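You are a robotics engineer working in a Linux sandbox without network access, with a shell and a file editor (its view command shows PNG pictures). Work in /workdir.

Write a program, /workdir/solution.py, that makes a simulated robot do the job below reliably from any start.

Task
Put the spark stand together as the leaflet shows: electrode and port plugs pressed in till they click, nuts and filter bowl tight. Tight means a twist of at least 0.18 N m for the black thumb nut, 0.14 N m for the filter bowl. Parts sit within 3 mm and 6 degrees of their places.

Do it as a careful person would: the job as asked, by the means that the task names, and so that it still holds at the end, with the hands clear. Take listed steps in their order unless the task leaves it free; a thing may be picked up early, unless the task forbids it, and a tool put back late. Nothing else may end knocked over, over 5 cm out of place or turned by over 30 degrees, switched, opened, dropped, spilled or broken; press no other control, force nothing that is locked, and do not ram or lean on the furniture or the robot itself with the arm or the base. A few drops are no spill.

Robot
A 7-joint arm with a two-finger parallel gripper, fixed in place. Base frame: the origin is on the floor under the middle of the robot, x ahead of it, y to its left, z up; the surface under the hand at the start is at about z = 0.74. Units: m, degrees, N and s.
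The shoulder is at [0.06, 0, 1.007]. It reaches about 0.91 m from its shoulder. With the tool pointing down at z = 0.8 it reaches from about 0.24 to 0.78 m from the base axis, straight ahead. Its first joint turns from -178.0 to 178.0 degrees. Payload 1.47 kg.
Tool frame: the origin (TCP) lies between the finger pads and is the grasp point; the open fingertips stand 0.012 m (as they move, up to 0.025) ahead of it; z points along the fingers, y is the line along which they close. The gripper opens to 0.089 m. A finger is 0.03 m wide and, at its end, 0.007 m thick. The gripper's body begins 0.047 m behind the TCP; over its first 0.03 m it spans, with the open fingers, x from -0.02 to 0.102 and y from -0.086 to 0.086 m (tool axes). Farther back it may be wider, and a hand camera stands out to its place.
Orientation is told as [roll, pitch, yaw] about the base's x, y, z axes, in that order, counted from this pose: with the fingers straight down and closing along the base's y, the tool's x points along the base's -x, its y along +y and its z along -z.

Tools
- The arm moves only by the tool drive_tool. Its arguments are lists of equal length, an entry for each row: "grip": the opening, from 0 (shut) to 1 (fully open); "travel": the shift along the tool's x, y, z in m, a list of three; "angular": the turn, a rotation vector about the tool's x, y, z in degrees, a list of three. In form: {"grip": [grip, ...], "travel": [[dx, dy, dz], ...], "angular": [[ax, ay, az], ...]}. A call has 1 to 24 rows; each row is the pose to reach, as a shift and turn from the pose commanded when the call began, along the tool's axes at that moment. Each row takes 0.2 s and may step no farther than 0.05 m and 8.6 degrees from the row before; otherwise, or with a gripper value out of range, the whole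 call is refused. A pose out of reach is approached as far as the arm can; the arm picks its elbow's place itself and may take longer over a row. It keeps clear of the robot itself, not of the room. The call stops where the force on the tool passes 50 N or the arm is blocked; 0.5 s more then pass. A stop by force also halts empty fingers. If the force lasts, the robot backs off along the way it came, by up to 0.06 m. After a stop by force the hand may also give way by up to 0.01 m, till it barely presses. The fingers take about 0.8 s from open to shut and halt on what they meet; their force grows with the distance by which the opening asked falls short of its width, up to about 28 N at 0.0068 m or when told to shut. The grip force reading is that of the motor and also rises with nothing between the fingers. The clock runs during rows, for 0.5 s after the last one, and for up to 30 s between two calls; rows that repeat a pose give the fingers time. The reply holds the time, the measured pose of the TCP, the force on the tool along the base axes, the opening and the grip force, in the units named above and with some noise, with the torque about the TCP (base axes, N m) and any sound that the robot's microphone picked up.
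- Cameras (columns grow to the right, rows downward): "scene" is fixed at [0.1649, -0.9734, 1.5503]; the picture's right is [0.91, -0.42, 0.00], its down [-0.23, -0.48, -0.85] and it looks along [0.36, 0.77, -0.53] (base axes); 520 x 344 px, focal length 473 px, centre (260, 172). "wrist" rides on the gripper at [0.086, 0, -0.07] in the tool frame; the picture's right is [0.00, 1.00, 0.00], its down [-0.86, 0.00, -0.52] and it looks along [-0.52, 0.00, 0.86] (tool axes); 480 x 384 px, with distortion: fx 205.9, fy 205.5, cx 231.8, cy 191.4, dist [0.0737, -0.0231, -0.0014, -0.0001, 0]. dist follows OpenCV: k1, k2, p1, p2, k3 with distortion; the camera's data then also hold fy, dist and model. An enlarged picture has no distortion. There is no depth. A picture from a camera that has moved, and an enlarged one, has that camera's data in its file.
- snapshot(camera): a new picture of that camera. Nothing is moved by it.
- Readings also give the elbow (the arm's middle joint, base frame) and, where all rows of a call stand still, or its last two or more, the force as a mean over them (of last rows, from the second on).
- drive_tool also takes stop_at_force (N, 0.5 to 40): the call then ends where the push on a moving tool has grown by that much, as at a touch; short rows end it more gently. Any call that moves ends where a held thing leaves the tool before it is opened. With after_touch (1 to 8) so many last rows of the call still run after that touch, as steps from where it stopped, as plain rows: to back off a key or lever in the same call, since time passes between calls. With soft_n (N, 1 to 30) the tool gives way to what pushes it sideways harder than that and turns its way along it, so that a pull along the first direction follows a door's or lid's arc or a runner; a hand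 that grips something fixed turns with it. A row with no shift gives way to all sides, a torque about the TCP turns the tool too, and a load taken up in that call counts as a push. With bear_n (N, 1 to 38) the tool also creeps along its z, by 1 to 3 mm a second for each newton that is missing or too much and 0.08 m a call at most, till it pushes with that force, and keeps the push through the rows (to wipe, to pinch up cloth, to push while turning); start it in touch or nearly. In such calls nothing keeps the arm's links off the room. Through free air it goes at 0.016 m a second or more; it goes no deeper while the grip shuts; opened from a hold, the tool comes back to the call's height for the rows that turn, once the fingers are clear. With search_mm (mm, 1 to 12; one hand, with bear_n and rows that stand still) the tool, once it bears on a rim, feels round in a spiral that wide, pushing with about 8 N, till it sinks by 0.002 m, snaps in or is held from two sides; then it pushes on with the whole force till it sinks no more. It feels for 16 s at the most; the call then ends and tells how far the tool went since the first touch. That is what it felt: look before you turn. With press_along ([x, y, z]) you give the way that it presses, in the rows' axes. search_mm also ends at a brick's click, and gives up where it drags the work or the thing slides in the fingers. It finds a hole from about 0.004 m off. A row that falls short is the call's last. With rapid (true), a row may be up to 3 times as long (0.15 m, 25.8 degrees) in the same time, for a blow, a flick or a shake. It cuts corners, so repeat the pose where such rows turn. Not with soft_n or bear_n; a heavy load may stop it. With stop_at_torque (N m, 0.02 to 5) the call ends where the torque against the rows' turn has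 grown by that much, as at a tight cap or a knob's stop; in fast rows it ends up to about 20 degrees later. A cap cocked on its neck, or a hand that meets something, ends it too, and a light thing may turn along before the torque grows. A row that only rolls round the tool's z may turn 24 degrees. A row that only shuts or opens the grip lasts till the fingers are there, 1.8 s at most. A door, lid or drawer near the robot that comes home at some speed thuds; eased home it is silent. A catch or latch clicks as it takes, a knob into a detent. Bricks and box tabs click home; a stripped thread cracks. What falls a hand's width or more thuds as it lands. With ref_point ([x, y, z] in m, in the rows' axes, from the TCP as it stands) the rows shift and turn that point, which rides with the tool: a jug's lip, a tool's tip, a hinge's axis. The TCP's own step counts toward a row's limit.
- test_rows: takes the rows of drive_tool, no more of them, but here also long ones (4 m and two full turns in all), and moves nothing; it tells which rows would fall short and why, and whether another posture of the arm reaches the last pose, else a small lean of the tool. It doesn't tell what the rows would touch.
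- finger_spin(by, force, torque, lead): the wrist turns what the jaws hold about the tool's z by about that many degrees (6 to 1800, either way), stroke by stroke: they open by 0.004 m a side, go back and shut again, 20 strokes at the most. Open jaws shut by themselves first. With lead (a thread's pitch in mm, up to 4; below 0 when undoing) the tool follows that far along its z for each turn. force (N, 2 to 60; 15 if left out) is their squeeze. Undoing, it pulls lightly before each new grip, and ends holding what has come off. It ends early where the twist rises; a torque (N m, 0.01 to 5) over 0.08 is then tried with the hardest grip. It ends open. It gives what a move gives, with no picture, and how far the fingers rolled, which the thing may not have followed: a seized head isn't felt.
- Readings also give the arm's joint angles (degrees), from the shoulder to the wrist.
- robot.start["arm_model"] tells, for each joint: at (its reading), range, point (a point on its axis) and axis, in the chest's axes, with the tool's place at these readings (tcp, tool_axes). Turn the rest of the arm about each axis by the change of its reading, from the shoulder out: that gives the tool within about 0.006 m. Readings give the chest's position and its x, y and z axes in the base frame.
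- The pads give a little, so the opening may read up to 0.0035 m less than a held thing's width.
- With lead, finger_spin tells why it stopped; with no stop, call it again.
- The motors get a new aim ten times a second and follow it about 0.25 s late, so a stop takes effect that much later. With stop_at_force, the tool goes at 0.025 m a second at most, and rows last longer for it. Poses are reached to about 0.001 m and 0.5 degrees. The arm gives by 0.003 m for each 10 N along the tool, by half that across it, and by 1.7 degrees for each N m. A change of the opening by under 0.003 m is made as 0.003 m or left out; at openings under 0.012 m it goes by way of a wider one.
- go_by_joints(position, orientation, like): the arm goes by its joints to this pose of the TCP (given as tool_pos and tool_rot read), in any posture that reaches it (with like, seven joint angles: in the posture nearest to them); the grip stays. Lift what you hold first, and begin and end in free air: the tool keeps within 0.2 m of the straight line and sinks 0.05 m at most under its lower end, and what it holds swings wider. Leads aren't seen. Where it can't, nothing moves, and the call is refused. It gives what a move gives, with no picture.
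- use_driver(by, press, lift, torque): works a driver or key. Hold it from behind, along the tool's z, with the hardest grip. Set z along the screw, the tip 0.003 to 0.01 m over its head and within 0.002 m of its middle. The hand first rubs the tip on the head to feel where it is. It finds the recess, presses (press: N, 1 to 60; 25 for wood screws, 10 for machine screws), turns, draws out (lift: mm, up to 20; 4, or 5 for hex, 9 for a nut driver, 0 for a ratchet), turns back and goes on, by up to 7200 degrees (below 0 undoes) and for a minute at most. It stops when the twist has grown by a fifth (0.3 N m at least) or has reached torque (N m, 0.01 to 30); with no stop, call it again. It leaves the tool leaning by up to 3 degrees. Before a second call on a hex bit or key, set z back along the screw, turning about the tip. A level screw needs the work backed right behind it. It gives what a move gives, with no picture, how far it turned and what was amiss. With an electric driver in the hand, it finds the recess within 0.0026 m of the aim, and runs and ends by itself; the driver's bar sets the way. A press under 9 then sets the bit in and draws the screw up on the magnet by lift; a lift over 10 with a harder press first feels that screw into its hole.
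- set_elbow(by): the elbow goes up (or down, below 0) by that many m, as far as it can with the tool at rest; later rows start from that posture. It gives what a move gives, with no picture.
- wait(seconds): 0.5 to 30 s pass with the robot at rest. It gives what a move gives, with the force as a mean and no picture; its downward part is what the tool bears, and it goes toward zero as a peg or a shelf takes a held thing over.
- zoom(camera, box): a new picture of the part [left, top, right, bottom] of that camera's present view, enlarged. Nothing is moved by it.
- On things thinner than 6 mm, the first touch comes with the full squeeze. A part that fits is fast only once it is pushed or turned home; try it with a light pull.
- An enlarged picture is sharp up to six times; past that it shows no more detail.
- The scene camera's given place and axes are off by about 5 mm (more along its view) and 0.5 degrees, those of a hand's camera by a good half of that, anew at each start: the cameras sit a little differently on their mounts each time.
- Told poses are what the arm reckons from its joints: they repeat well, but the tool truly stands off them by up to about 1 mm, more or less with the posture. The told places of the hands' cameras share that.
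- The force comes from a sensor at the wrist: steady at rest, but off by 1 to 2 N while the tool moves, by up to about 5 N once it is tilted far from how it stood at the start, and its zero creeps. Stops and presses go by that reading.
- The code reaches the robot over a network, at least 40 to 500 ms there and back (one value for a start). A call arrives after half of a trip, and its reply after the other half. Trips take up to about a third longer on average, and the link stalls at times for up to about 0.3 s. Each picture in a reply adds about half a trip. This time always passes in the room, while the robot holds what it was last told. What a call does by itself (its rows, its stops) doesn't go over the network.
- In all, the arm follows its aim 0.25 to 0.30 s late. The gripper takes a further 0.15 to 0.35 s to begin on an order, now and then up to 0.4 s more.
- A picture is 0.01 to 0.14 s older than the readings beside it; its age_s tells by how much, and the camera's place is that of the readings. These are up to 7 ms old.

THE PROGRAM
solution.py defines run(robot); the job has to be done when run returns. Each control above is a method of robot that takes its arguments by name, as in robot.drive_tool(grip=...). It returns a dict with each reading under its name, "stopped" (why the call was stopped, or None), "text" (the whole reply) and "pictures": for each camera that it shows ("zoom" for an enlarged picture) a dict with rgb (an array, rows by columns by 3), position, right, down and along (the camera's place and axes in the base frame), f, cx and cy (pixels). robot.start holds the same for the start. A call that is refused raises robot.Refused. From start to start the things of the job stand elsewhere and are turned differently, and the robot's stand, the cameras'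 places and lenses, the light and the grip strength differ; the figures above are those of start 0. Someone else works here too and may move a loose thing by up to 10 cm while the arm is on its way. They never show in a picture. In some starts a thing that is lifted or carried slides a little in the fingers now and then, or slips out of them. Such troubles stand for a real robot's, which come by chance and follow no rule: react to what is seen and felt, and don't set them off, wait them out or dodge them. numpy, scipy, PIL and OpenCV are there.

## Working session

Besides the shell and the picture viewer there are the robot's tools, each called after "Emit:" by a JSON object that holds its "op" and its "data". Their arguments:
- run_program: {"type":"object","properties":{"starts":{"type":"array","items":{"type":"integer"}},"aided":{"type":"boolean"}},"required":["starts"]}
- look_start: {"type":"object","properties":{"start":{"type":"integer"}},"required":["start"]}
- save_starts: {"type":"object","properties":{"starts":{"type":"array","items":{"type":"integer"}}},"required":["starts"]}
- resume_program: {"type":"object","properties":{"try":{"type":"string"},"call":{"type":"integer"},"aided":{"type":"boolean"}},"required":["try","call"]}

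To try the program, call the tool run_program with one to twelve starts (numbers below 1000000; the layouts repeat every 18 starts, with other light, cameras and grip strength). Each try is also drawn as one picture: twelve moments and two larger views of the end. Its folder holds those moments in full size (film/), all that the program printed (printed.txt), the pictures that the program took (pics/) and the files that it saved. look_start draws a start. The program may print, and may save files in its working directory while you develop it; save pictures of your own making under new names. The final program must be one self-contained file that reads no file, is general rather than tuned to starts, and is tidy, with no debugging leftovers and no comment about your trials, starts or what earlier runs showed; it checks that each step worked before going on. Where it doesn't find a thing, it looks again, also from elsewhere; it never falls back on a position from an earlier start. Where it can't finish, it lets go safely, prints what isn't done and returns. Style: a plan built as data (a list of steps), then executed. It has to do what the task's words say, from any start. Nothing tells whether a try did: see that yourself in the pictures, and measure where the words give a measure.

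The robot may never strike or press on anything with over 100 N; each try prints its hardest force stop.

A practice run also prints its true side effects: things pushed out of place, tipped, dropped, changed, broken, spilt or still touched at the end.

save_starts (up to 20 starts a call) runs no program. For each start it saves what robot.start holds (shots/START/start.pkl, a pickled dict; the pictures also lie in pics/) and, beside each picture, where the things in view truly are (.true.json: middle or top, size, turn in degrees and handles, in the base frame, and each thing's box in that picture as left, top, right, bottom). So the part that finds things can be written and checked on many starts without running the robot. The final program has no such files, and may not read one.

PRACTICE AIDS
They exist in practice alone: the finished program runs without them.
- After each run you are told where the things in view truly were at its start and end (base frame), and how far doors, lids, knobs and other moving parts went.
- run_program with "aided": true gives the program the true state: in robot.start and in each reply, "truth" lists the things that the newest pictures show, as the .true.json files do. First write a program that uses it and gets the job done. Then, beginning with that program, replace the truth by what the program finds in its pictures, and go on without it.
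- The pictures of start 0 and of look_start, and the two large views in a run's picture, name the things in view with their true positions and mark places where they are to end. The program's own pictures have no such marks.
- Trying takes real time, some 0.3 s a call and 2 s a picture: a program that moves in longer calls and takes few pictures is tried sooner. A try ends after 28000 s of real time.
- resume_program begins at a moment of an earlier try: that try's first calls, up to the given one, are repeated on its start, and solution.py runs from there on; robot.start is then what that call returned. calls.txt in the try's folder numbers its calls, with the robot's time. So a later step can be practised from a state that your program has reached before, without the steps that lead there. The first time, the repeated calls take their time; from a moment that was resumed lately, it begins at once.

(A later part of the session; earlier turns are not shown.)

View /workdir/runs/048_start78/film.png

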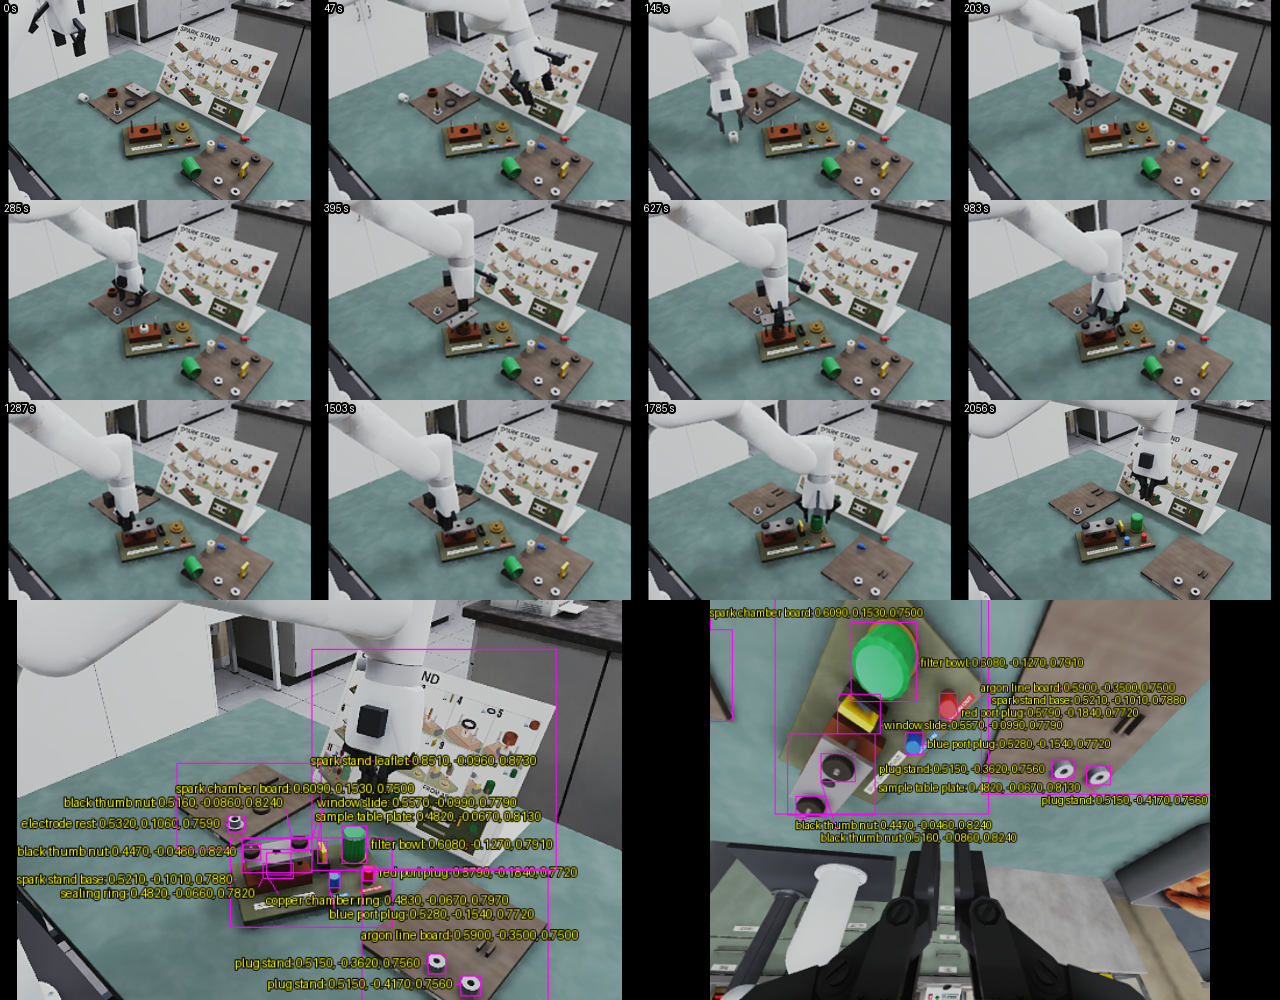

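```bash
cd /workdir; cmp solution.py dev/final_c.py && echo final_c; rm -rf dev/src_053; cp -r src dev/src_053; ls runs | grep -E 'start(86|8[89]|9[0-8])$'
```

```text
final_c
```

Emit:
{"op": "run_program", "data": {"starts": [86,88,89,90,91,92,93,94,95,96,97,98], "aided": false}}

```text
start 86: the program ran to its end; ended at 1667 s after 758 calls; force stops 0; side effects: none; picture: runs/053_start86/film.png
truly, at the start (base frame, m): spark stand base middle [0.517, 0.079, 0.788], turned 165.0 degrees; ceramic insulator middle [0.531, 0.318, 0.767], turned 86.0 degrees; sealing ring middle [0.589, 0.262, 0.762], turned -99.0 degrees; copper chamber ring middle [0.537, 0.389, 0.762], turned 58.0 degrees; sample table plate middle [0.672, 0.295, 0.764], turned -99.0 degrees; window slide middle [0.59, -0.25, 0.771], turned -90.0 degrees; filter cartridge middle [0.647, -0.068, 0.758], turned 122.0 degrees; brass electrode middle [0.519, 0.267, 0.779], turned -99.0 degrees; black thumb nut middle [0.649, -0.167, 0.757], turned -73.0 degrees; black thumb nut middle [0.673, -0.118, 0.757], turned 93.0 degrees; filter bowl middle [0.515, -0.145, 0.776], turned -90.0 degrees; blue port plug middle [0.606, -0.206, 0.759], turned -108.0 degrees; red port plug middle [0.711, -0.247, 0.752], turned 35.0 degrees; plug stand middle [0.515, -0.212, 0.756], turned -90.0 degrees; plug stand middle [0.515, -0.267, 0.756], turned -90.0 degrees; argon line board middle [0.59, -0.2, 0.75], turned -90.0 degrees
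truly, at the end (base frame, m): spark stand base middle [0.517, 0.079, 0.788], turned 165.0 degrees; sealing ring middle [0.564, 0.057, 0.782], turned -129.0 degrees; sample table plate middle [0.565, 0.057, 0.813], turned 165.0 degrees; window slide middle [0.483, 0.068, 0.779], turned -15.0 degrees; black thumb nut middle [0.603, 0.046, 0.824], turned 61.0 degrees; filter bowl middle [0.426, 0.081, 0.791], turned -60.0 degrees; blue port plug middle [0.497, 0.128, 0.772], turned 161.0 degrees; red port plug middle [0.439, 0.144, 0.772], turned 79.0 degrees; electrode rest middle [0.519, 0.267, 0.759], turned -99.0 degrees; spark chamber board middle [0.601, 0.306, 0.75], turned -99.0 degrees; plug stand middle [0.514, -0.212, 0.756], turned -90.0 degrees; argon line board middle [0.589, -0.2, 0.75], turned -90.0 degrees; spark stand leaflet middle [0.851, 0.059, 0.873], turned -89.0 degrees
Done: fit the ceramic insulator
Done: fit the brass electrode
Done: fit the sealing ring
Done: fit the copper chamber ring
Done: fit the sample table plate
Done: fit the black thumb nut
Done: fit the black thumb nut
Done: tighten the black thumb nuts
Done: fit the window slide
Done: fit the filter cartridge
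Done: fit the filter bowl
Done: tighten the filter bowl
Done: fit the blue port plug
Done: fit the red port plug

start 88: the program ran to its end; ended at 1624 s after 737 calls; force stops 0; side effects: none; picture: runs/053_start88/film.png
truly, at the start (base frame, m): spark stand base middle [0.535, 0.011, 0.788], turned -11.0 degrees; ceramic insulator middle [0.489, 0.296, 0.767], turned 92.0 degrees; sealing ring middle [0.598, 0.176, 0.762], turned -87.0 degrees; copper chamber ring middle [0.605, 0.326, 0.759], turned -21.0 degrees; sample table plate middle [0.673, 0.225, 0.764], turned -87.0 degrees; window slide middle [0.59, -0.35, 0.771], turned -90.0 degrees; filter cartridge middle [0.622, -0.281, 0.768], turned -10.0 degrees; brass electrode middle [0.529, 0.167, 0.779], turned -87.0 degrees; black thumb nut middle [0.59, -0.164, 0.747], turned 115.0 degrees; black thumb nut middle [0.676, -0.234, 0.757], turned 134.0 degrees; filter bowl middle [0.538, -0.225, 0.771], turned -3.0 degrees; blue port plug middle [0.544, -0.168, 0.749], turned 174.0 degrees; red port plug middle [0.615, -0.384, 0.759], turned 153.0 degrees; electrode rest middle [0.529, 0.167, 0.759], turned -87.0 degrees; plug stand middle [0.515, -0.312, 0.756], turned -90.0 degrees; spark chamber board middle [0.601, 0.221, 0.75], turned -87.0 degrees
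truly, at the end (base frame, m): spark stand base middle [0.535, 0.011, 0.788], turned -11.0 degrees; sealing ring middle [0.486, 0.031, 0.782], turned -99.0 degrees; copper chamber ring middle [0.486, 0.031, 0.797], turned -110.0 degrees; sample table plate middle [0.486, 0.03, 0.813], turned 169.0 degrees; window slide middle [0.568, 0.025, 0.779], turned -11.0 degrees; brass electrode middle [0.486, 0.03, 0.788], turned -97.0 degrees; black thumb nut middle [0.446, 0.038, 0.824], turned 22.0 degrees; black thumb nut middle [0.525, 0.023, 0.824], turned 71.0 degrees; filter bowl middle [0.625, 0.017, 0.791], turned -3.0 degrees; blue port plug middle [0.559, -0.036, 0.772], turned -101.0 degrees; red port plug middle [0.618, -0.047, 0.772], turned -82.0 degrees; spark stand leaflet middle [0.856, -0.003, 0.873], turned -93.0 degrees; electrode rest middle [0.529, 0.167, 0.759], turned -87.0 degrees; argon line board middle [0.59, -0.3, 0.75], turned -90.0 degrees; spark chamber board middle [0.601, 0.221, 0.75], turned -87.0 degrees; plug stand middle [0.515, -0.312, 0.756], turned -90.0 degrees
Done: fit the ceramic insulator
Done: fit the brass electrode
Done: fit the sealing ring
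Done: fit the copper chamber ring
Done: fit the sample table plate
Done: fit the black thumb nut
Setback in the step to fit the black thumb nut: the black thumb nut is not where it was
Done: fit the black thumb nut
Done: tighten the black thumb nuts
Done: fit the window slide
Done: fit the filter cartridge
Done: fit the filter bowl
Done: tighten the filter bowl
Done: fit the blue port plug
Done: fit the red port plug

start 89: the program ran to its end; ended at 1713 s after 748 calls; force stops 0; side effects: none; picture: runs/053_start89/film.png
truly, at the start (base frame, m): spark stand base middle [0.391, -0.496, 0.788], turned -51.0 degrees; ceramic insulator middle [0.649, -0.319, 0.767], turned 83.0 degrees; sealing ring middle [0.531, -0.39, 0.762], turned -136.0 degrees; copper chamber ring middle [0.696, -0.371, 0.762], turned 138.0 degrees; sample table plate middle [0.617, -0.415, 0.764], turned -136.0 degrees; window slide middle [0.17, -0.735, 0.771], turned -135.0 degrees; filter cartridge middle [0.174, -0.684, 0.768], turned -10.0 degrees; brass electrode middle [0.479, -0.343, 0.779], turned -136.0 degrees; black thumb nut middle [0.284, -0.684, 0.757], turned -94.0 degrees; black thumb nut middle [0.209, -0.636, 0.757], turned -31.0 degrees; filter bowl middle [0.171, -0.589, 0.771], turned 104.0 degrees; blue port plug middle [0.303, -0.635, 0.749], turned -131.0 degrees; red port plug middle [0.105, -0.694, 0.766], turned -135.0 degrees; plug stand middle [0.144, -0.655, 0.756], turned -135.0 degrees; plug stand middle [0.105, -0.694, 0.756], turned -135.0 degrees; argon line board middle [0.205, -0.7, 0.75], turned -135.0 degrees
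truly, at the end (base frame, m): spark stand base middle [0.391, -0.496, 0.788], turned -51.0 degrees; sealing ring middle [0.366, -0.45, 0.782], turned -142.0 degrees; copper chamber ring middle [0.366, -0.45, 0.797], turned 103.0 degrees; sample table plate middle [0.365, -0.45, 0.813], turned 129.0 degrees; window slide middle [0.425, -0.507, 0.779], turned -51.0 degrees; brass electrode middle [0.366, -0.45, 0.788], turned -142.0 degrees; black thumb nut middle [0.34, -0.419, 0.824], turned -173.0 degrees; black thumb nut middle [0.391, -0.481, 0.824], turned -95.0 degrees; filter bowl middle [0.463, -0.551, 0.791], turned -107.0 degrees; blue port plug middle [0.378, -0.548, 0.772], turned 174.0 degrees; red port plug middle [0.416, -0.594, 0.772], turned -141.0 degrees; spark stand leaflet middle [0.514, -0.752, 0.873], turned -137.0 degrees; argon line board middle [0.205, -0.7, 0.75], turned -135.0 degrees; electrode rest middle [0.479, -0.342, 0.759], turned -136.0 degrees; plug stand middle [0.144, -0.655, 0.756], turned -135.0 degrees; spark chamber board middle [0.567, -0.363, 0.75], turned -136.0 degrees
Done: fit the ceramic insulator
Done: fit the brass electrode
Done: fit the sealing ring
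Done: fit the copper chamber ring
Done: fit the sample table plate
Done: fit the black thumb nut
Done: fit the black thumb nut
Done: tighten the black thumb nuts
Done: fit the window slide
Done: fit the filter cartridge
Done: fit the filter bowl
Done: tighten the filter bowl
Done: fit the blue port plug
Done: fit the red port plug

start 90: the program ran to its end; ended at 1492 s after 685 calls; force stops 0; side effects: none; picture: runs/053_start90/film.png
truly, at the start (base frame, m): spark stand base middle [0.647, 0.01, 0.788], turned -92.0 degrees; ceramic insulator middle [0.54, 0.353, 0.767], turned -96.0 degrees; sealing ring middle [0.632, 0.233, 0.762], turned -91.0 degrees; copper chamber ring middle [0.634, 0.328, 0.762], turned -91.0 degrees; sample table plate middle [0.71, 0.277, 0.764], turned -91.0 degrees; window slide middle [0.64, -0.3, 0.771], turned -90.0 degrees; filter cartridge middle [0.62, -0.167, 0.768], turned -56.0 degrees; brass electrode middle [0.562, 0.23, 0.779], turned -91.0 degrees; black thumb nut middle [0.672, -0.222, 0.757], turned 37.0 degrees; black thumb nut middle [0.712, -0.158, 0.757], turned -8.0 degrees; filter bowl middle [0.566, -0.21, 0.771], turned 2.0 degrees; blue port plug middle [0.544, -0.156, 0.759], turned 72.0 degrees; red port plug middle [0.752, -0.341, 0.759], turned 21.0 degrees; plug stand middle [0.565, -0.262, 0.756], turned -90.0 degrees; plug stand middle [0.565, -0.317, 0.756], turned -90.0 degrees; argon line board middle [0.64, -0.25, 0.75], turned -90.0 degrees
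truly, at the end (base frame, m): spark stand base middle [0.647, 0.01, 0.788], turned -92.0 degrees; sealing ring middle [0.659, 0.061, 0.782], turned -49.0 degrees; copper chamber ring middle [0.66, 0.061, 0.797], turned -48.0 degrees; sample table plate middle [0.659, 0.062, 0.813], turned -92.0 degrees; window slide middle [0.666, -0.021, 0.779], turned -92.0 degrees; black thumb nut middle [0.658, 0.021, 0.824], turned -25.0 degrees; black thumb nut middle [0.661, 0.101, 0.824], turned -43.0 degrees; filter bowl middle [0.666, -0.079, 0.791], turned -58.0 degrees; blue port plug middle [0.604, -0.021, 0.772], turned 166.0 degrees; red port plug middle [0.602, -0.081, 0.772], turned 167.0 degrees; plug stand middle [0.565, -0.262, 0.756], turned -90.0 degrees; argon line board middle [0.64, -0.25, 0.75], turned -90.0 degrees; plug stand middle [0.565, -0.317, 0.756], turned -90.0 degrees; spark stand leaflet middle [0.901, 0.002, 0.873], turned -88.0 degrees; electrode rest middle [0.562, 0.23, 0.759], turned -91.0 degrees; spark chamber board middle [0.638, 0.278, 0.75], turned -91.0 degrees
Done: fit the ceramic insulator
Done: fit the brass electrode
Done: fit the sealing ring
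Done: fit the copper chamber ring
Done: fit the sample table plate
Done: fit the black thumb nut
Done: fit the black thumb nut
Done: tighten the black thumb nuts
Done: fit the window slide
Done: fit the filter cartridge
Done: fit the filter bowl
Done: tighten the filter bowl
Done: fit the blue port plug
Done: fit the red port plug

start 91: the program ran to its end; ended at 1862 s after 746 calls; force stops 0; side effects: none; picture: runs/053_start91/film.png
truly, at the start (base frame, m): spark stand base middle [0.542, -0.135, 0.788], turned -164.0 degrees; ceramic insulator middle [0.591, 0.242, 0.767], turned -81.0 degrees; sealing ring middle [0.595, 0.14, 0.762], turned -83.0 degrees; copper chamber ring middle [0.678, 0.103, 0.762], turned 22.0 degrees; sample table plate middle [0.666, 0.193, 0.764], turned -83.0 degrees; window slide middle [0.59, -0.4, 0.771], turned -90.0 degrees; filter cartridge middle [0.646, -0.272, 0.768], turned -174.0 degrees; brass electrode middle [0.526, 0.126, 0.779], turned -83.0 degrees; black thumb nut middle [0.678, -0.355, 0.757], turned 158.0 degrees; black thumb nut middle [0.62, -0.349, 0.757], turned 144.0 degrees; filter bowl middle [0.548, -0.291, 0.771], turned -50.0 degrees; blue port plug middle [0.515, -0.362, 0.766], turned -90.0 degrees; red port plug middle [0.714, -0.248, 0.749], turned -108.0 degrees; electrode rest middle [0.526, 0.126, 0.759], turned -83.0 degrees; spark chamber board middle [0.594, 0.185, 0.75], turned -83.0 degrees
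truly, at the end (base frame, m): spark stand base middle [0.542, -0.135, 0.788], turned -164.0 degrees; sealing ring middle [0.594, -0.131, 0.782], turned -114.0 degrees; copper chamber ring middle [0.594, -0.131, 0.797], turned -82.0 degrees; sample table plate middle [0.594, -0.13, 0.813], turned -164.0 degrees; window slide middle [0.518, -0.163, 0.779], turned 15.0 degrees; black thumb nut middle [0.556, -0.141, 0.824], turned 87.0 degrees; black thumb nut middle [0.633, -0.12, 0.824], turned 9.0 degrees; filter bowl middle [0.463, -0.18, 0.791], turned -11.0 degrees; blue port plug middle [0.499, -0.104, 0.772], turned -60.0 degrees; red port plug middle [0.442, -0.12, 0.772], turned 111.0 degrees; plug stand middle [0.515, -0.362, 0.756], turned -90.0 degrees; electrode rest middle [0.525, 0.127, 0.759], turned -83.0 degrees; argon line board middle [0.59, -0.35, 0.75], turned -90.0 degrees; plug stand middle [0.515, -0.417, 0.756], turned -90.0 degrees; spark chamber board middle [0.594, 0.185, 0.75], turned -83.0 degrees; spark stand leaflet middle [0.844, -0.115, 0.873], turned -91.0 degrees
Done: fit the ceramic insulator
Done: fit the brass electrode
Done: fit the sealing ring
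Done: fit the copper chamber ring
Done: fit the sample table plate
Done: fit the black thumb nut
Done: fit the black thumb nut
Done: tighten the black thumb nuts
Done: fit the window slide
Done: fit the filter cartridge
Done: fit the filter bowl
Done: tighten the filter bowl
Done: fit the blue port plug
Done: fit the red port plug

start 92: the program ran to its end; ended at 1629 s after 743 calls; force stops 0; side effects: none; picture: runs/053_start92/film.png
truly, at the start (base frame, m): spark stand base middle [0.579, 0.018, 0.788], turned -84.0 degrees; ceramic insulator middle [0.533, 0.353, 0.767], turned 6.0 degrees; sealing ring middle [0.635, 0.225, 0.762], turned -90.0 degrees; copper chamber ring middle [0.686, 0.373, 0.759], turned 81.0 degrees; sample table plate middle [0.712, 0.27, 0.764], turned -90.0 degrees; window slide middle [0.644, -0.303, 0.771], turned -91.0 degrees; filter cartridge middle [0.542, -0.169, 0.768], turned -36.0 degrees; brass electrode middle [0.565, 0.22, 0.779], turned -90.0 degrees; black thumb nut middle [0.723, -0.204, 0.757], turned -91.0 degrees; black thumb nut middle [0.657, -0.263, 0.757], turned -175.0 degrees; filter bowl middle [0.601, -0.142, 0.767], turned 42.0 degrees; blue port plug middle [0.582, -0.222, 0.759], turned -71.0 degrees; red port plug middle [0.743, -0.157, 0.759], turned -175.0 degrees; plug stand middle [0.569, -0.264, 0.756], turned -91.0 degrees; plug stand middle [0.569, -0.319, 0.756], turned -91.0 degrees; argon line board middle [0.645, -0.253, 0.75], turned -91.0 degrees
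truly, at the end (base frame, m): spark stand base middle [0.579, 0.018, 0.788], turned -84.0 degrees; sealing ring middle [0.584, 0.07, 0.782], turned -40.0 degrees; sample table plate middle [0.584, 0.071, 0.813], turned -84.0 degrees; window slide middle [0.602, -0.009, 0.779], turned -83.0 degrees; black thumb nut middle [0.588, 0.031, 0.824], turned 129.0 degrees; black thumb nut middle [0.579, 0.11, 0.824], turned -160.0 degrees; filter bowl middle [0.611, -0.067, 0.791], turned 166.0 degrees; blue port plug middle [0.541, -0.019, 0.772], turned 144.0 degrees; red port plug middle [0.547, -0.078, 0.772], turned -101.0 degrees; plug stand middle [0.569, -0.264, 0.756], turned -91.0 degrees; argon line board middle [0.645, -0.253, 0.75], turned -91.0 degrees; plug stand middle [0.569, -0.319, 0.756], turned -91.0 degrees; electrode rest middle [0.565, 0.22, 0.759], turned -90.0 degrees; spark stand leaflet middle [0.892, -0.008, 0.873], turned -88.0 degrees; spark chamber board middle [0.64, 0.27, 0.75], turned -90.0 degrees
Done: fit the ceramic insulator
Done: fit the brass electrode
Done: fit the sealing ring
Done: fit the copper chamber ring
Done: fit the sample table plate
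Done: fit the black thumb nut
Done: fit the black thumb nut
Done: tighten the black thumb nuts
Done: fit the window slide
Done: fit the filter cartridge
Done: fit the filter bowl
Done: tighten the filter bowl
Done: fit the blue port plug
Done: fit the red port plug

start 93: the program ran to its end; ended at 1674 s after 795 calls; force stops 0; side effects: none; picture: runs/053_start93/film.png
truly, at the start (base frame, m): spark stand base middle [0.649, 0.077, 0.788], turned -88.0 degrees; ceramic insulator middle [0.516, 0.443, 0.754], turned -154.0 degrees; sealing ring middle [0.635, 0.275, 0.762], turned -90.0 degrees; copper chamber ring middle [0.634, 0.397, 0.762], turned 165.0 degrees; sample table plate middle [0.712, 0.32, 0.764], turned -90.0 degrees; window slide middle [0.64, -0.25, 0.771], turned -90.0 degrees; filter cartridge middle [0.558, -0.077, 0.751], turned -6.0 degrees; brass electrode middle [0.565, 0.27, 0.779], turned -90.0 degrees; black thumb nut middle [0.63, -0.14, 0.757], turned -32.0 degrees; black thumb nut middle [0.651, -0.204, 0.757], turned 106.0 degrees; filter bowl middle [0.565, -0.145, 0.776], turned -90.0 degrees; blue port plug middle [0.512, -0.066, 0.749], turned -12.0 degrees; red port plug middle [0.735, -0.295, 0.759], turned 34.0 degrees; plug stand middle [0.565, -0.212, 0.756], turned -90.0 degrees; plug stand middle [0.565, -0.267, 0.756], turned -90.0 degrees; argon line board middle [0.64, -0.2, 0.75], turned -90.0 degrees
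truly, at the end (base frame, m): spark stand base middle [0.649, 0.077, 0.788], turned -88.0 degrees; sealing ring middle [0.658, 0.129, 0.782], turned -57.0 degrees; copper chamber ring middle [0.658, 0.13, 0.797], turned -134.0 degrees; sample table plate middle [0.657, 0.129, 0.813], turned 91.0 degrees; window slide middle [0.67, 0.047, 0.779], turned 92.0 degrees; brass electrode middle [0.657, 0.129, 0.787], turned -60.0 degrees; black thumb nut middle [0.656, 0.169, 0.824], turned -98.0 degrees; black thumb nut middle [0.659, 0.089, 0.824], turned 86.0 degrees; filter bowl middle [0.674, -0.01, 0.791], turned -73.0 degrees; blue port plug middle [0.608, 0.044, 0.772], turned 9.0 degrees; red port plug middle [0.61, -0.016, 0.772], turned -76.0 degrees; argon line board middle [0.64, -0.2, 0.75], turned -90.0 degrees; plug stand middle [0.565, -0.212, 0.756], turned -90.0 degrees; spark stand leaflet middle [0.891, -0.022, 0.873], turned -87.0 degrees; plug stand middle [0.565, -0.267, 0.756], turned -90.0 degrees; electrode rest middle [0.565, 0.27, 0.759], turned -90.0 degrees
Setback in the step to fit the ceramic insulator: the ceramic insulator slipped out
Done: fit the ceramic insulator
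Done: fit the brass electrode
Done: fit the sealing ring
Done: fit the copper chamber ring
Done: fit the sample table plate
Done: fit the black thumb nut
Done: fit the black thumb nut
Done: tighten the black thumb nuts
Done: fit the window slide
Done: fit the filter cartridge
Done: fit the filter bowl
Done: tighten the filter bowl
Done: fit the blue port plug
Done: fit the red port plug

start 94: the program ran to its end; ended at 1544 s after 722 calls; force stops 0; side effects: none; picture: runs/053_start94/film.png
truly, at the start (base frame, m): spark stand base middle [0.6, 0.067, 0.788], turned -88.0 degrees; ceramic insulator middle [0.505, 0.389, 0.767], turned -60.0 degrees; sealing ring middle [0.593, 0.274, 0.762], turned -96.0 degrees; copper chamber ring middle [0.632, 0.41, 0.762], turned -105.0 degrees; sample table plate middle [0.674, 0.311, 0.764], turned -96.0 degrees; window slide middle [0.59, -0.25, 0.771], turned -90.0 degrees; filter cartridge middle [0.671, -0.209, 0.768], turned 135.0 degrees; brass electrode middle [0.523, 0.276, 0.779], turned -96.0 degrees; black thumb nut middle [0.679, -0.16, 0.757], turned 61.0 degrees; black thumb nut middle [0.576, -0.201, 0.757], turned -168.0 degrees; filter bowl middle [0.515, -0.145, 0.776], turned -90.0 degrees; blue port plug middle [0.609, -0.143, 0.759], turned 94.0 degrees; red port plug middle [0.664, -0.289, 0.759], turned -126.0 degrees; electrode rest middle [0.523, 0.276, 0.759], turned -96.0 degrees; spark chamber board middle [0.602, 0.318, 0.75], turned -96.0 degrees
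truly, at the end (base frame, m): spark stand base middle [0.599, 0.067, 0.788], turned -88.0 degrees; sealing ring middle [0.608, 0.119, 0.782], turned -65.0 degrees; copper chamber ring middle [0.608, 0.118, 0.797], turned -73.0 degrees; sample table plate middle [0.607, 0.119, 0.813], turned -88.0 degrees; window slide middle [0.62, 0.038, 0.779], turned 92.0 degrees; brass electrode middle [0.608, 0.119, 0.788], turned -64.0 degrees; black thumb nut middle [0.606, 0.159, 0.824], turned -65.0 degrees; black thumb nut middle [0.609, 0.079, 0.824], turned 161.0 degrees; filter bowl middle [0.625, -0.02, 0.791], turned -73.0 degrees; blue port plug middle [0.559, 0.034, 0.772], turned -146.0 degrees; red port plug middle [0.561, -0.026, 0.772], turned -115.0 degrees; argon line board middle [0.59, -0.2, 0.75], turned -90.0 degrees; plug stand middle [0.515, -0.212, 0.756], turned -90.0 degrees; spark stand leaflet middle [0.839, -0.027, 0.873], turned -85.0 degrees; plug stand middle [0.515, -0.267, 0.756], turned -90.0 degrees; electrode rest middle [0.522, 0.276, 0.759], turned -96.0 degrees
Done: fit the ceramic insulator
Done: fit the brass electrode
Done: fit the sealing ring
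Done: fit the copper chamber ring
Done: fit the sample table plate
Done: fit the black thumb nut
Done: fit the black thumb nut
Done: tighten the black thumb nuts
Done: fit the window slide
Done: fit the filter cartridge
Done: fit the filter bowl
Done: tighten the filter bowl
Done: fit the blue port plug
Done: fit the red port plug

start 95: the program ran to its end; ended at 1706 s after 730 calls; force stops 0; side effects: none; picture: runs/053_start95/film.png
truly, at the start (base frame, m): spark stand base middle [0.518, -0.026, 0.788], turned -172.0 degrees; ceramic insulator middle [0.443, 0.334, 0.755], turned -93.0 degrees; sealing ring middle [0.583, 0.199, 0.762], turned -93.0 degrees; copper chamber ring middle [0.691, 0.34, 0.76], turned -166.0 degrees; sample table plate middle [0.663, 0.24, 0.764], turned -93.0 degrees; window slide middle [0.579, -0.302, 0.771], turned -91.0 degrees; filter cartridge middle [0.594, -0.245, 0.768], turned -34.0 degrees; brass electrode middle [0.513, 0.198, 0.779], turned -93.0 degrees; black thumb nut middle [0.672, -0.151, 0.752], turned 14.0 degrees; black thumb nut middle [0.657, -0.304, 0.757], turned -91.0 degrees; filter bowl middle [0.587, -0.176, 0.771], turned 132.0 degrees; blue port plug middle [0.631, -0.256, 0.759], turned -178.0 degrees; red port plug middle [0.717, -0.261, 0.749], turned -15.0 degrees; electrode rest middle [0.513, 0.198, 0.759], turned -93.0 degrees; spark chamber board middle [0.591, 0.244, 0.75], turned -93.0 degrees
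truly, at the end (base frame, m): spark stand base middle [0.518, -0.026, 0.788], turned -172.0 degrees; sealing ring middle [0.571, -0.029, 0.782], turned -115.0 degrees; copper chamber ring middle [0.571, -0.03, 0.797], turned 116.0 degrees; sample table plate middle [0.57, -0.028, 0.813], turned -172.0 degrees; window slide middle [0.491, -0.05, 0.779], turned 9.0 degrees; brass electrode middle [0.571, -0.029, 0.788], turned -130.0 degrees; black thumb nut middle [0.61, -0.023, 0.824], turned -160.0 degrees; black thumb nut middle [0.531, -0.035, 0.824], turned -162.0 degrees; filter bowl middle [0.434, -0.061, 0.791], turned -37.0 degrees; blue port plug middle [0.48, 0.011, 0.772], turned 86.0 degrees; red port plug middle [0.421, 0.002, 0.772], turned -146.0 degrees; electrode rest middle [0.513, 0.198, 0.759], turned -93.0 degrees; plug stand middle [0.505, -0.263, 0.756], turned -91.0 degrees; spark chamber board middle [0.591, 0.244, 0.75], turned -93.0 degrees; argon line board middle [0.58, -0.253, 0.75], turned -91.0 degrees; plug stand middle [0.503, -0.318, 0.756], turned -91.0 degrees
Done: fit the ceramic insulator
Done: fit the brass electrode
Done: fit the sealing ring
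Done: fit the copper chamber ring
Done: fit the sample table plate
Done: fit the black thumb nut
Done: fit the black thumb nut
Done: tighten the black thumb nuts
Done: fit the window slide
Done: fit the filter cartridge
Done: fit the filter bowl
Done: tighten the filter bowl
Done: fit the blue port plug
Done: fit the red port plug

start 96: the program ran to its end; ended at 1808 s after 731 calls; force stops 0; side effects: none; picture: runs/053_start96/film.png
truly, at the start (base frame, m): spark stand base middle [0.543, -0.106, 0.788], turned -35.0 degrees; ceramic insulator middle [0.499, 0.286, 0.754], turned 2.0 degrees; sealing ring middle [0.603, 0.109, 0.762], turned -92.0 degrees; copper chamber ring middle [0.599, 0.219, 0.762], turned 29.0 degrees; sample table plate middle [0.681, 0.151, 0.764], turned -92.0 degrees; window slide middle [0.59, -0.4, 0.771], turned -90.0 degrees; filter cartridge middle [0.606, -0.272, 0.768], turned -176.0 degrees; brass electrode middle [0.533, 0.106, 0.779], turned -92.0 degrees; black thumb nut middle [0.614, -0.361, 0.757], turned -14.0 degrees; black thumb nut middle [0.668, -0.4, 0.757], turned -90.0 degrees; filter bowl middle [0.493, -0.28, 0.771], turned -97.0 degrees; blue port plug middle [0.643, -0.294, 0.759], turned -92.0 degrees; red port plug middle [0.739, -0.327, 0.749], turned 41.0 degrees; electrode rest middle [0.533, 0.106, 0.759], turned -92.0 degrees; spark chamber board middle [0.609, 0.153, 0.75], turned -92.0 degrees
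truly, at the end (base frame, m): spark stand base middle [0.543, -0.106, 0.788], turned -35.0 degrees; sealing ring middle [0.506, -0.068, 0.782], turned -113.0 degrees; copper chamber ring middle [0.506, -0.067, 0.797], turned 8.0 degrees; sample table plate middle [0.505, -0.068, 0.813], turned 145.0 degrees; window slide middle [0.579, -0.107, 0.779], turned -35.0 degrees; black thumb nut middle [0.539, -0.091, 0.824], turned -23.0 degrees; black thumb nut middle [0.474, -0.045, 0.824], turned -139.0 degrees; filter bowl middle [0.627, -0.139, 0.791], turned -16.0 degrees; blue port plug middle [0.545, -0.159, 0.772], turned -177.0 degrees; red port plug middle [0.594, -0.194, 0.772], turned 29.0 degrees; argon line board middle [0.59, -0.35, 0.75], turned -90.0 degrees; plug stand middle [0.515, -0.362, 0.756], turned -90.0 degrees; spark stand leaflet middle [0.851, -0.096, 0.873], turned -89.0 degrees; plug stand middle [0.515, -0.417, 0.756], turned -90.0 degrees; electrode rest middle [0.533, 0.106, 0.759], turned -92.0 degrees; spark chamber board middle [0.609, 0.153, 0.75], turned -92.0 degrees
Done: fit the ceramic insulator
Done: fit the brass electrode
Done: fit the sealing ring
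Done: fit the copper chamber ring
Done: fit the sample table plate
Done: fit the black thumb nut
Done: fit the black thumb nut
Done: tighten the black thumb nuts
Done: fit the window slide
Done: fit the filter cartridge
Done: fit the filter bowl
Done: tighten the filter bowl
Done: fit the blue port plug
Done: fit the red port plug

start 97: the program ran to its end; ended at 1739 s after 756 calls; force stops 0; side effects: none; picture: runs/053_start97/film.png
truly, at the start (base frame, m): spark stand base middle [0.585, 0.081, 0.788], turned 3.0 degrees; ceramic insulator middle [0.702, 0.385, 0.767], turned 141.0 degrees; sealing ring middle [0.591, 0.259, 0.762], turned -95.0 degrees; copper chamber ring middle [0.598, 0.37, 0.762], turned 131.0 degrees; sample table plate middle [0.671, 0.297, 0.764], turned -95.0 degrees; window slide middle [0.59, -0.25, 0.771], turned -90.0 degrees; filter cartridge middle [0.575, -0.181, 0.768], turned -104.0 degrees; brass electrode middle [0.521, 0.26, 0.779], turned -95.0 degrees; black thumb nut middle [0.621, -0.125, 0.757], turned 25.0 degrees; black thumb nut middle [0.613, -0.069, 0.747], turned -167.0 degrees; filter bowl middle [0.515, -0.145, 0.776], turned -90.0 degrees; blue port plug middle [0.654, -0.178, 0.759], turned -167.0 degrees; red port plug middle [0.63, -0.275, 0.759], turned -180.0 degrees; plug stand middle [0.515, -0.267, 0.756], turned -90.0 degrees; plug stand middle [0.515, -0.212, 0.756], turned -90.0 degrees; argon line board middle [0.59, -0.2, 0.75], turned -90.0 degrees
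truly, at the end (base frame, m): spark stand base middle [0.585, 0.081, 0.788], turned 3.0 degrees; sealing ring middle [0.534, 0.088, 0.782], turned -107.0 degrees; copper chamber ring middle [0.534, 0.089, 0.797], turned 122.0 degrees; sample table plate middle [0.532, 0.088, 0.813], turned -177.0 degrees; window slide middle [0.614, 0.103, 0.779], turned 3.0 degrees; black thumb nut middle [0.573, 0.09, 0.824], turned -53.0 degrees; black thumb nut middle [0.493, 0.087, 0.824], turned -174.0 degrees; filter bowl middle [0.672, 0.107, 0.791], turned -72.0 degrees; blue port plug middle [0.619, 0.041, 0.772], turned -54.0 degrees; red port plug middle [0.679, 0.044, 0.772], turned -82.0 degrees; spark stand leaflet middle [0.848, 0.062, 0.873], turned -88.0 degrees; argon line board middle [0.59, -0.2, 0.75], turned -90.0 degrees; electrode rest middle [0.521, 0.259, 0.759], turned -95.0 degrees; spark chamber board middle [0.6, 0.303, 0.75], turned -95.0 degrees; plug stand middle [0.515, -0.212, 0.756], turned -90.0 degrees; plug stand middle [0.515, -0.267, 0.756], turned -90.0 degrees
Done: fit the ceramic insulator
Done: fit the brass electrode
Done: fit the sealing ring
Done: fit the copper chamber ring
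Done: fit the sample table plate
Done: fit the black thumb nut
Setback in the step to fit the black thumb nut: the arm was stopped on its way: stopped in row 6: the held thing left the tool; the commanded pose is now the measured one
Setback in the step to fit the black thumb nut: the arm was stopped on its way: stopped in row 10: the held thing left the tool; the commanded pose is now the measured one
Done: fit the black thumb nut
Done: tighten the black thumb nuts
Done: fit the window slide
Done: fit the filter cartridge
Done: fit the filter bowl
Done: tighten the filter bowl
Done: fit the blue port plug
Done: fit the red port plug

start 98: the program ran to its end; ended at 1928 s after 845 calls; force stops 1, the hardest at 64 N; side effects: none; picture: runs/053_start98/film.png
truly, at the start (base frame, m): spark stand base middle [0.558, -0.033, 0.788], turned -170.0 degrees; ceramic insulator middle [0.563, 0.266, 0.767], turned -96.0 degrees; sealing ring middle [0.635, 0.225, 0.762], turned -90.0 degrees; copper chamber ring middle [0.622, 0.374, 0.759], turned -127.0 degrees; sample table plate middle [0.712, 0.27, 0.764], turned -90.0 degrees; window slide middle [0.647, -0.292, 0.771], turned -89.0 degrees; filter cartridge middle [0.646, -0.192, 0.768], turned -89.0 degrees; brass electrode middle [0.565, 0.22, 0.779], turned -90.0 degrees; black thumb nut middle [0.725, -0.238, 0.757], turned 89.0 degrees; black thumb nut middle [0.67, -0.252, 0.757], turned -179.0 degrees; filter bowl middle [0.733, -0.147, 0.771], turned -174.0 degrees; blue port plug middle [0.608, -0.252, 0.759], turned -98.0 degrees; red port plug middle [0.63, -0.325, 0.759], turned 171.0 degrees; electrode rest middle [0.565, 0.22, 0.759], turned -90.0 degrees; spark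 chamber board middle [0.64, 0.27, 0.75], turned -90.0 degrees
truly, at the end (base frame, m): spark stand base middle [0.558, -0.033, 0.788], turned -170.0 degrees; sealing ring middle [0.611, -0.035, 0.782], turned -112.0 degrees; copper chamber ring middle [0.612, -0.035, 0.797], turned 139.0 degrees; sample table plate middle [0.611, -0.033, 0.813], turned -170.0 degrees; window slide middle [0.532, -0.058, 0.779], turned 9.0 degrees; black thumb nut middle [0.65, -0.028, 0.824], turned 7.0 degrees; black thumb nut middle [0.572, -0.041, 0.824], turned -176.0 degrees; filter bowl middle [0.475, -0.07, 0.791], turned -76.0 degrees; blue port plug middle [0.519, 0.003, 0.772], turned 169.0 degrees; red port plug middle [0.46, -0.007, 0.772], turned 59.0 degrees; electrode rest middle [0.565, 0.22, 0.759], turned -90.0 degrees; plug stand middle [0.572, -0.255, 0.756], turned -89.0 degrees; argon line board middle [0.646, -0.242, 0.75], turned -89.0 degrees; plug stand middle [0.573, -0.31, 0.756], turned -89.0 degrees; spark chamber board middle [0.64, 0.27, 0.75], turned -90.0 degrees
Done: fit the ceramic insulator
Done: fit the brass electrode
Done: fit the sealing ring
Done: fit the copper chamber ring
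Setback in the step to fit the sample table plate: the arm was stopped on its way: stopped in row 4: the held thing left the tool; the commanded pose is now the measured one
Done: fit the sample table plate
Done: fit the black thumb nut
Done: fit the black thumb nut
Done: tighten the black thumb nuts
Setback in the step to fit the window slide: the base is not where it was
Done: fit the window slide
Done: fit the filter cartridge
Done: fit the filter bowl
Done: tighten the filter bowl
Done: fit the blue port plug
Done: fit the red port plug
```

```bash
cd /workdir && cmp solution.py dev/final_c.py && echo same && wc solution.py && ls runs | tail -15 && grep -n -i -E "stop|force" runs/053_start98/calls.txt | head -60
```

```text
same
  2299  12824 108422 solution.py
050_start74
051_start74
052_start74
053_start86
053_start88
053_start89
053_start90
053_start91
053_start92
053_start93
053_start94
053_start95
053_start96
053_start97
053_start98
```

View /workdir/runs/053_start98/film.png

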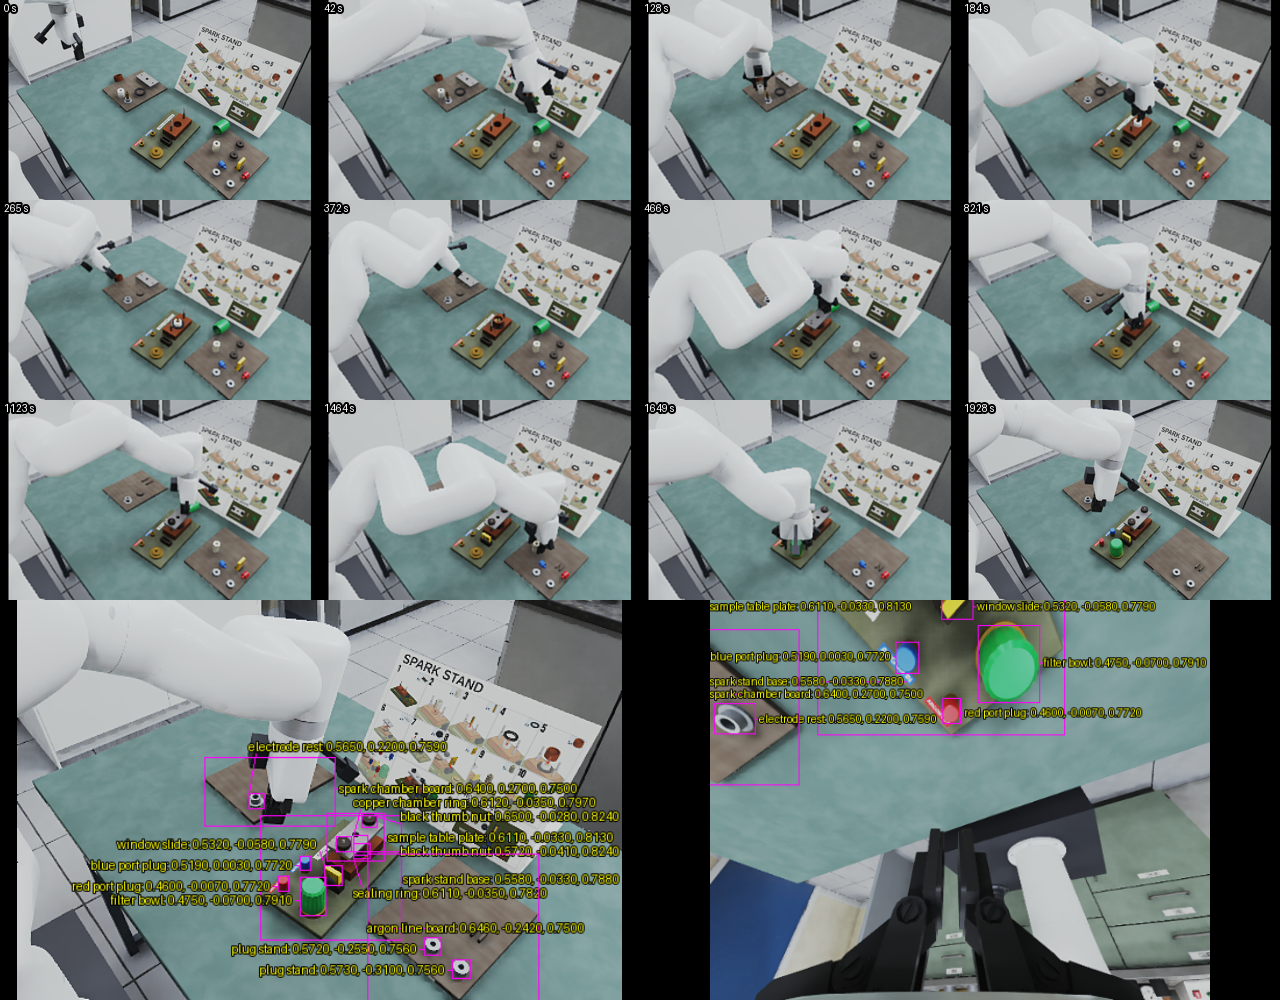

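```bash
cd /workdir && ls runs/053_start98 runs/053_start98/film; cat runs/053_start98/printed.txt; head -5 runs/053_start98/calls.txt; wc -l runs/053_start98/calls.txt; cat dev/t29.py
```

```text
runs/053_start98:
calls.txt
film
film.png
pics
printed.txt
solution.py

runs/053_start98/film:
00_0s.png
01_42s.png
02_128s.png
03_184s.png
04_265s.png
05_372s.png
06_466s.png
07_821s.png
08_1123s.png
09_1464s.png
10_1649s.png
11_1928s.png
Done: fit the ceramic insulator
Done: fit the brass electrode
Done: fit the sealing ring
Done: fit the copper chamber ring
Setback in the step to fit the sample table plate: the arm was stopped on its way: stopped in row 4: the held thing left the tool; the commanded pose is now the measured one
Done: fit the sample table plate
Done: fit the black thumb nut
Done: fit the black thumb nut
Done: tighten the black thumb nuts
Setback in the step to fit the window slide: the base is not where it was
Done: fit the window slide
Done: fit the filter cartridge
Done: fit the filter bowl
Done: tighten the filter bowl
Done: fit the blue port plug
Done: fit the red port plug
1 5.5 s drive_tool
2 6.8 s drive_tool
3 7.0 s zoom
4 8.0 s zoom
5 8.5 s zoom
845 runs/053_start98/calls.txt
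import numpy as np
D={
76:((599,67,-88),dict(seal=(609,119,782),ring=(608,118,797),plate=(607,118,813,-88),slide=(621,37,779,92),el=(608,119,788),n1=(609,79,824),n2=(606,159,824),bowl=(624,-20,791),blue=(558,33,772),red=(560,-27,772))),
77:((518,-26,-172),dict(seal=(571,-28,782),ring=(571,-29,797),plate=(571,-28,813,-172),slide=(491,-51,779,8),n1=(610,-23,824),n2=(531,-35,824),bowl=(434,-61,791),blue=(480,11,772),red=(421,2,772))),
78:((521,-101,-31),dict(seal=(482,-66,782),ring=(483,-67,797),plate=(482,-67,813,149),slide=(557,-99,779,-31),n1=(447,-46,824),n2=(516,-86,824),bowl=(608,-127,791),blue=(528,-154,772),red=(579,-184,772))),
79:((585,81,3),dict(seal=(534,88,782),plate=(534,87,813,-177),slide=(614,102,779,3),el=(533,88,788),n1=(573,90,824),n2=(493,86,824),bowl=(672,107,791),blue=(619,40,772),red=(679,43,772))),
80:((558,-33,-171),dict(seal=(612,-35,782),ring=(611,-34,797),plate=(611,-34,813,-171),slide=(532,-58,779,9),n1=(650,-28,824),n2=(572,-41,824),bowl=(475,-69,791),blue=(520,3,772),red=(460,-7,772))),
81:((653,73,-95),dict(seal=(667,124,782),ring=(667,125,797),plate=(666,125,813,85),slide=(670,42,779,85),el=(667,124,788),n1=(671,164,824),n2=(664,84,824),bowl=(668,-17,791),blue=(608,45,772),red=(604,-15,772))),
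82:((527,-44,-1),dict(seal=(476,-33,782),ring=(476,-33,797),plate=(476,-34,813,179),slide=(557,-25,779,0),n1=(435,-33,824),n2=(515,-34,824),bowl=(615,-24,791),blue=(558,-87,772),red=(618,-88,772))),
83:((536,36,-175),dict(seal=(589,32,782),ring=(590,31,797),plate=(590,32,813,-175),slide=(508,13,779,5),n1=(629,35,824),n2=(549,27,824),bowl=(450,6,791),blue=(500,75,772),red=(441,69,772))),
84:((556,-129,-160),dict(plate=(609,-120,813,-160),slide=(535,-159,779,21),n1=(646,-107,824),n2=(571,-135,824),bowl=(481,-181,791),blue=(512,-101,772),red=(456,-122,772))),
85:((632,-24,177),dict(seal=(684,-37,782),ring=(683,-38,797),plate=(683,-37,813,176),slide=(601,-42,779,-4),n1=(723,-39,824),n2=(643,-35,824),bowl=(543,-41,791),blue=(602,20,772),red=(542,23,772))),
87:((592,68,-66),dict(seal=(581,120,782),ring=(580,119,797),plate=(579,119,813,113),slide=(622,48,779,-66),el=(580,119,788),n1=(564,156,824),n2=(596,83,824),bowl=(648,-4,791),blue=(566,22,772),red=(591,-33,772))),
}
B=(-52,12); G=dict(seal=[(*B,782.5)],ring=[(*B,797)],plate=[(*B,813)],el=[(*B,788.5)],slide=[(30,22,779)],n1=[(-92,12,824.5),(-12,12,824.5)],bowl=[(88,24,790.5)],blue=[(32,-40,772)],red=[(92,-40,772)]); G['n2']=G['n1']
allr={}
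for s,((x,y,a),P) in D.items():
    c,n=np.cos(np.radians(a)),np.sin(np.radians(a)); row={}
    for k,p in P.items():
        l=np.array([c*(p[0]-x)+n*(p[1]-y),-n*(p[0]-x)+c*(p[1]-y),p[2]])
        d=min((l-g for g in G[k]),key=np.linalg.norm); allr.setdefault(k,[]).append(d); row[k]=round(float(np.linalg.norm(d)),1)
    print(s,row,[int((P[k][3]-a+90)%180-90) for k in('plate','slide')])
for k,v in allr.items(): print(k,np.mean(v,0).round(1),np.std(v,0).round(1))
off=np.mean(allr['blue']+allr['red']+allr['bowl']+allr['n1']+allr['n2'],0)*(1,1,0); print('offset of socketed parts',off.round(2))
print({k:round(float(np.linalg.norm(np.array(v)-off,axis=1).max()),1) for k,v in allr.items()})
```

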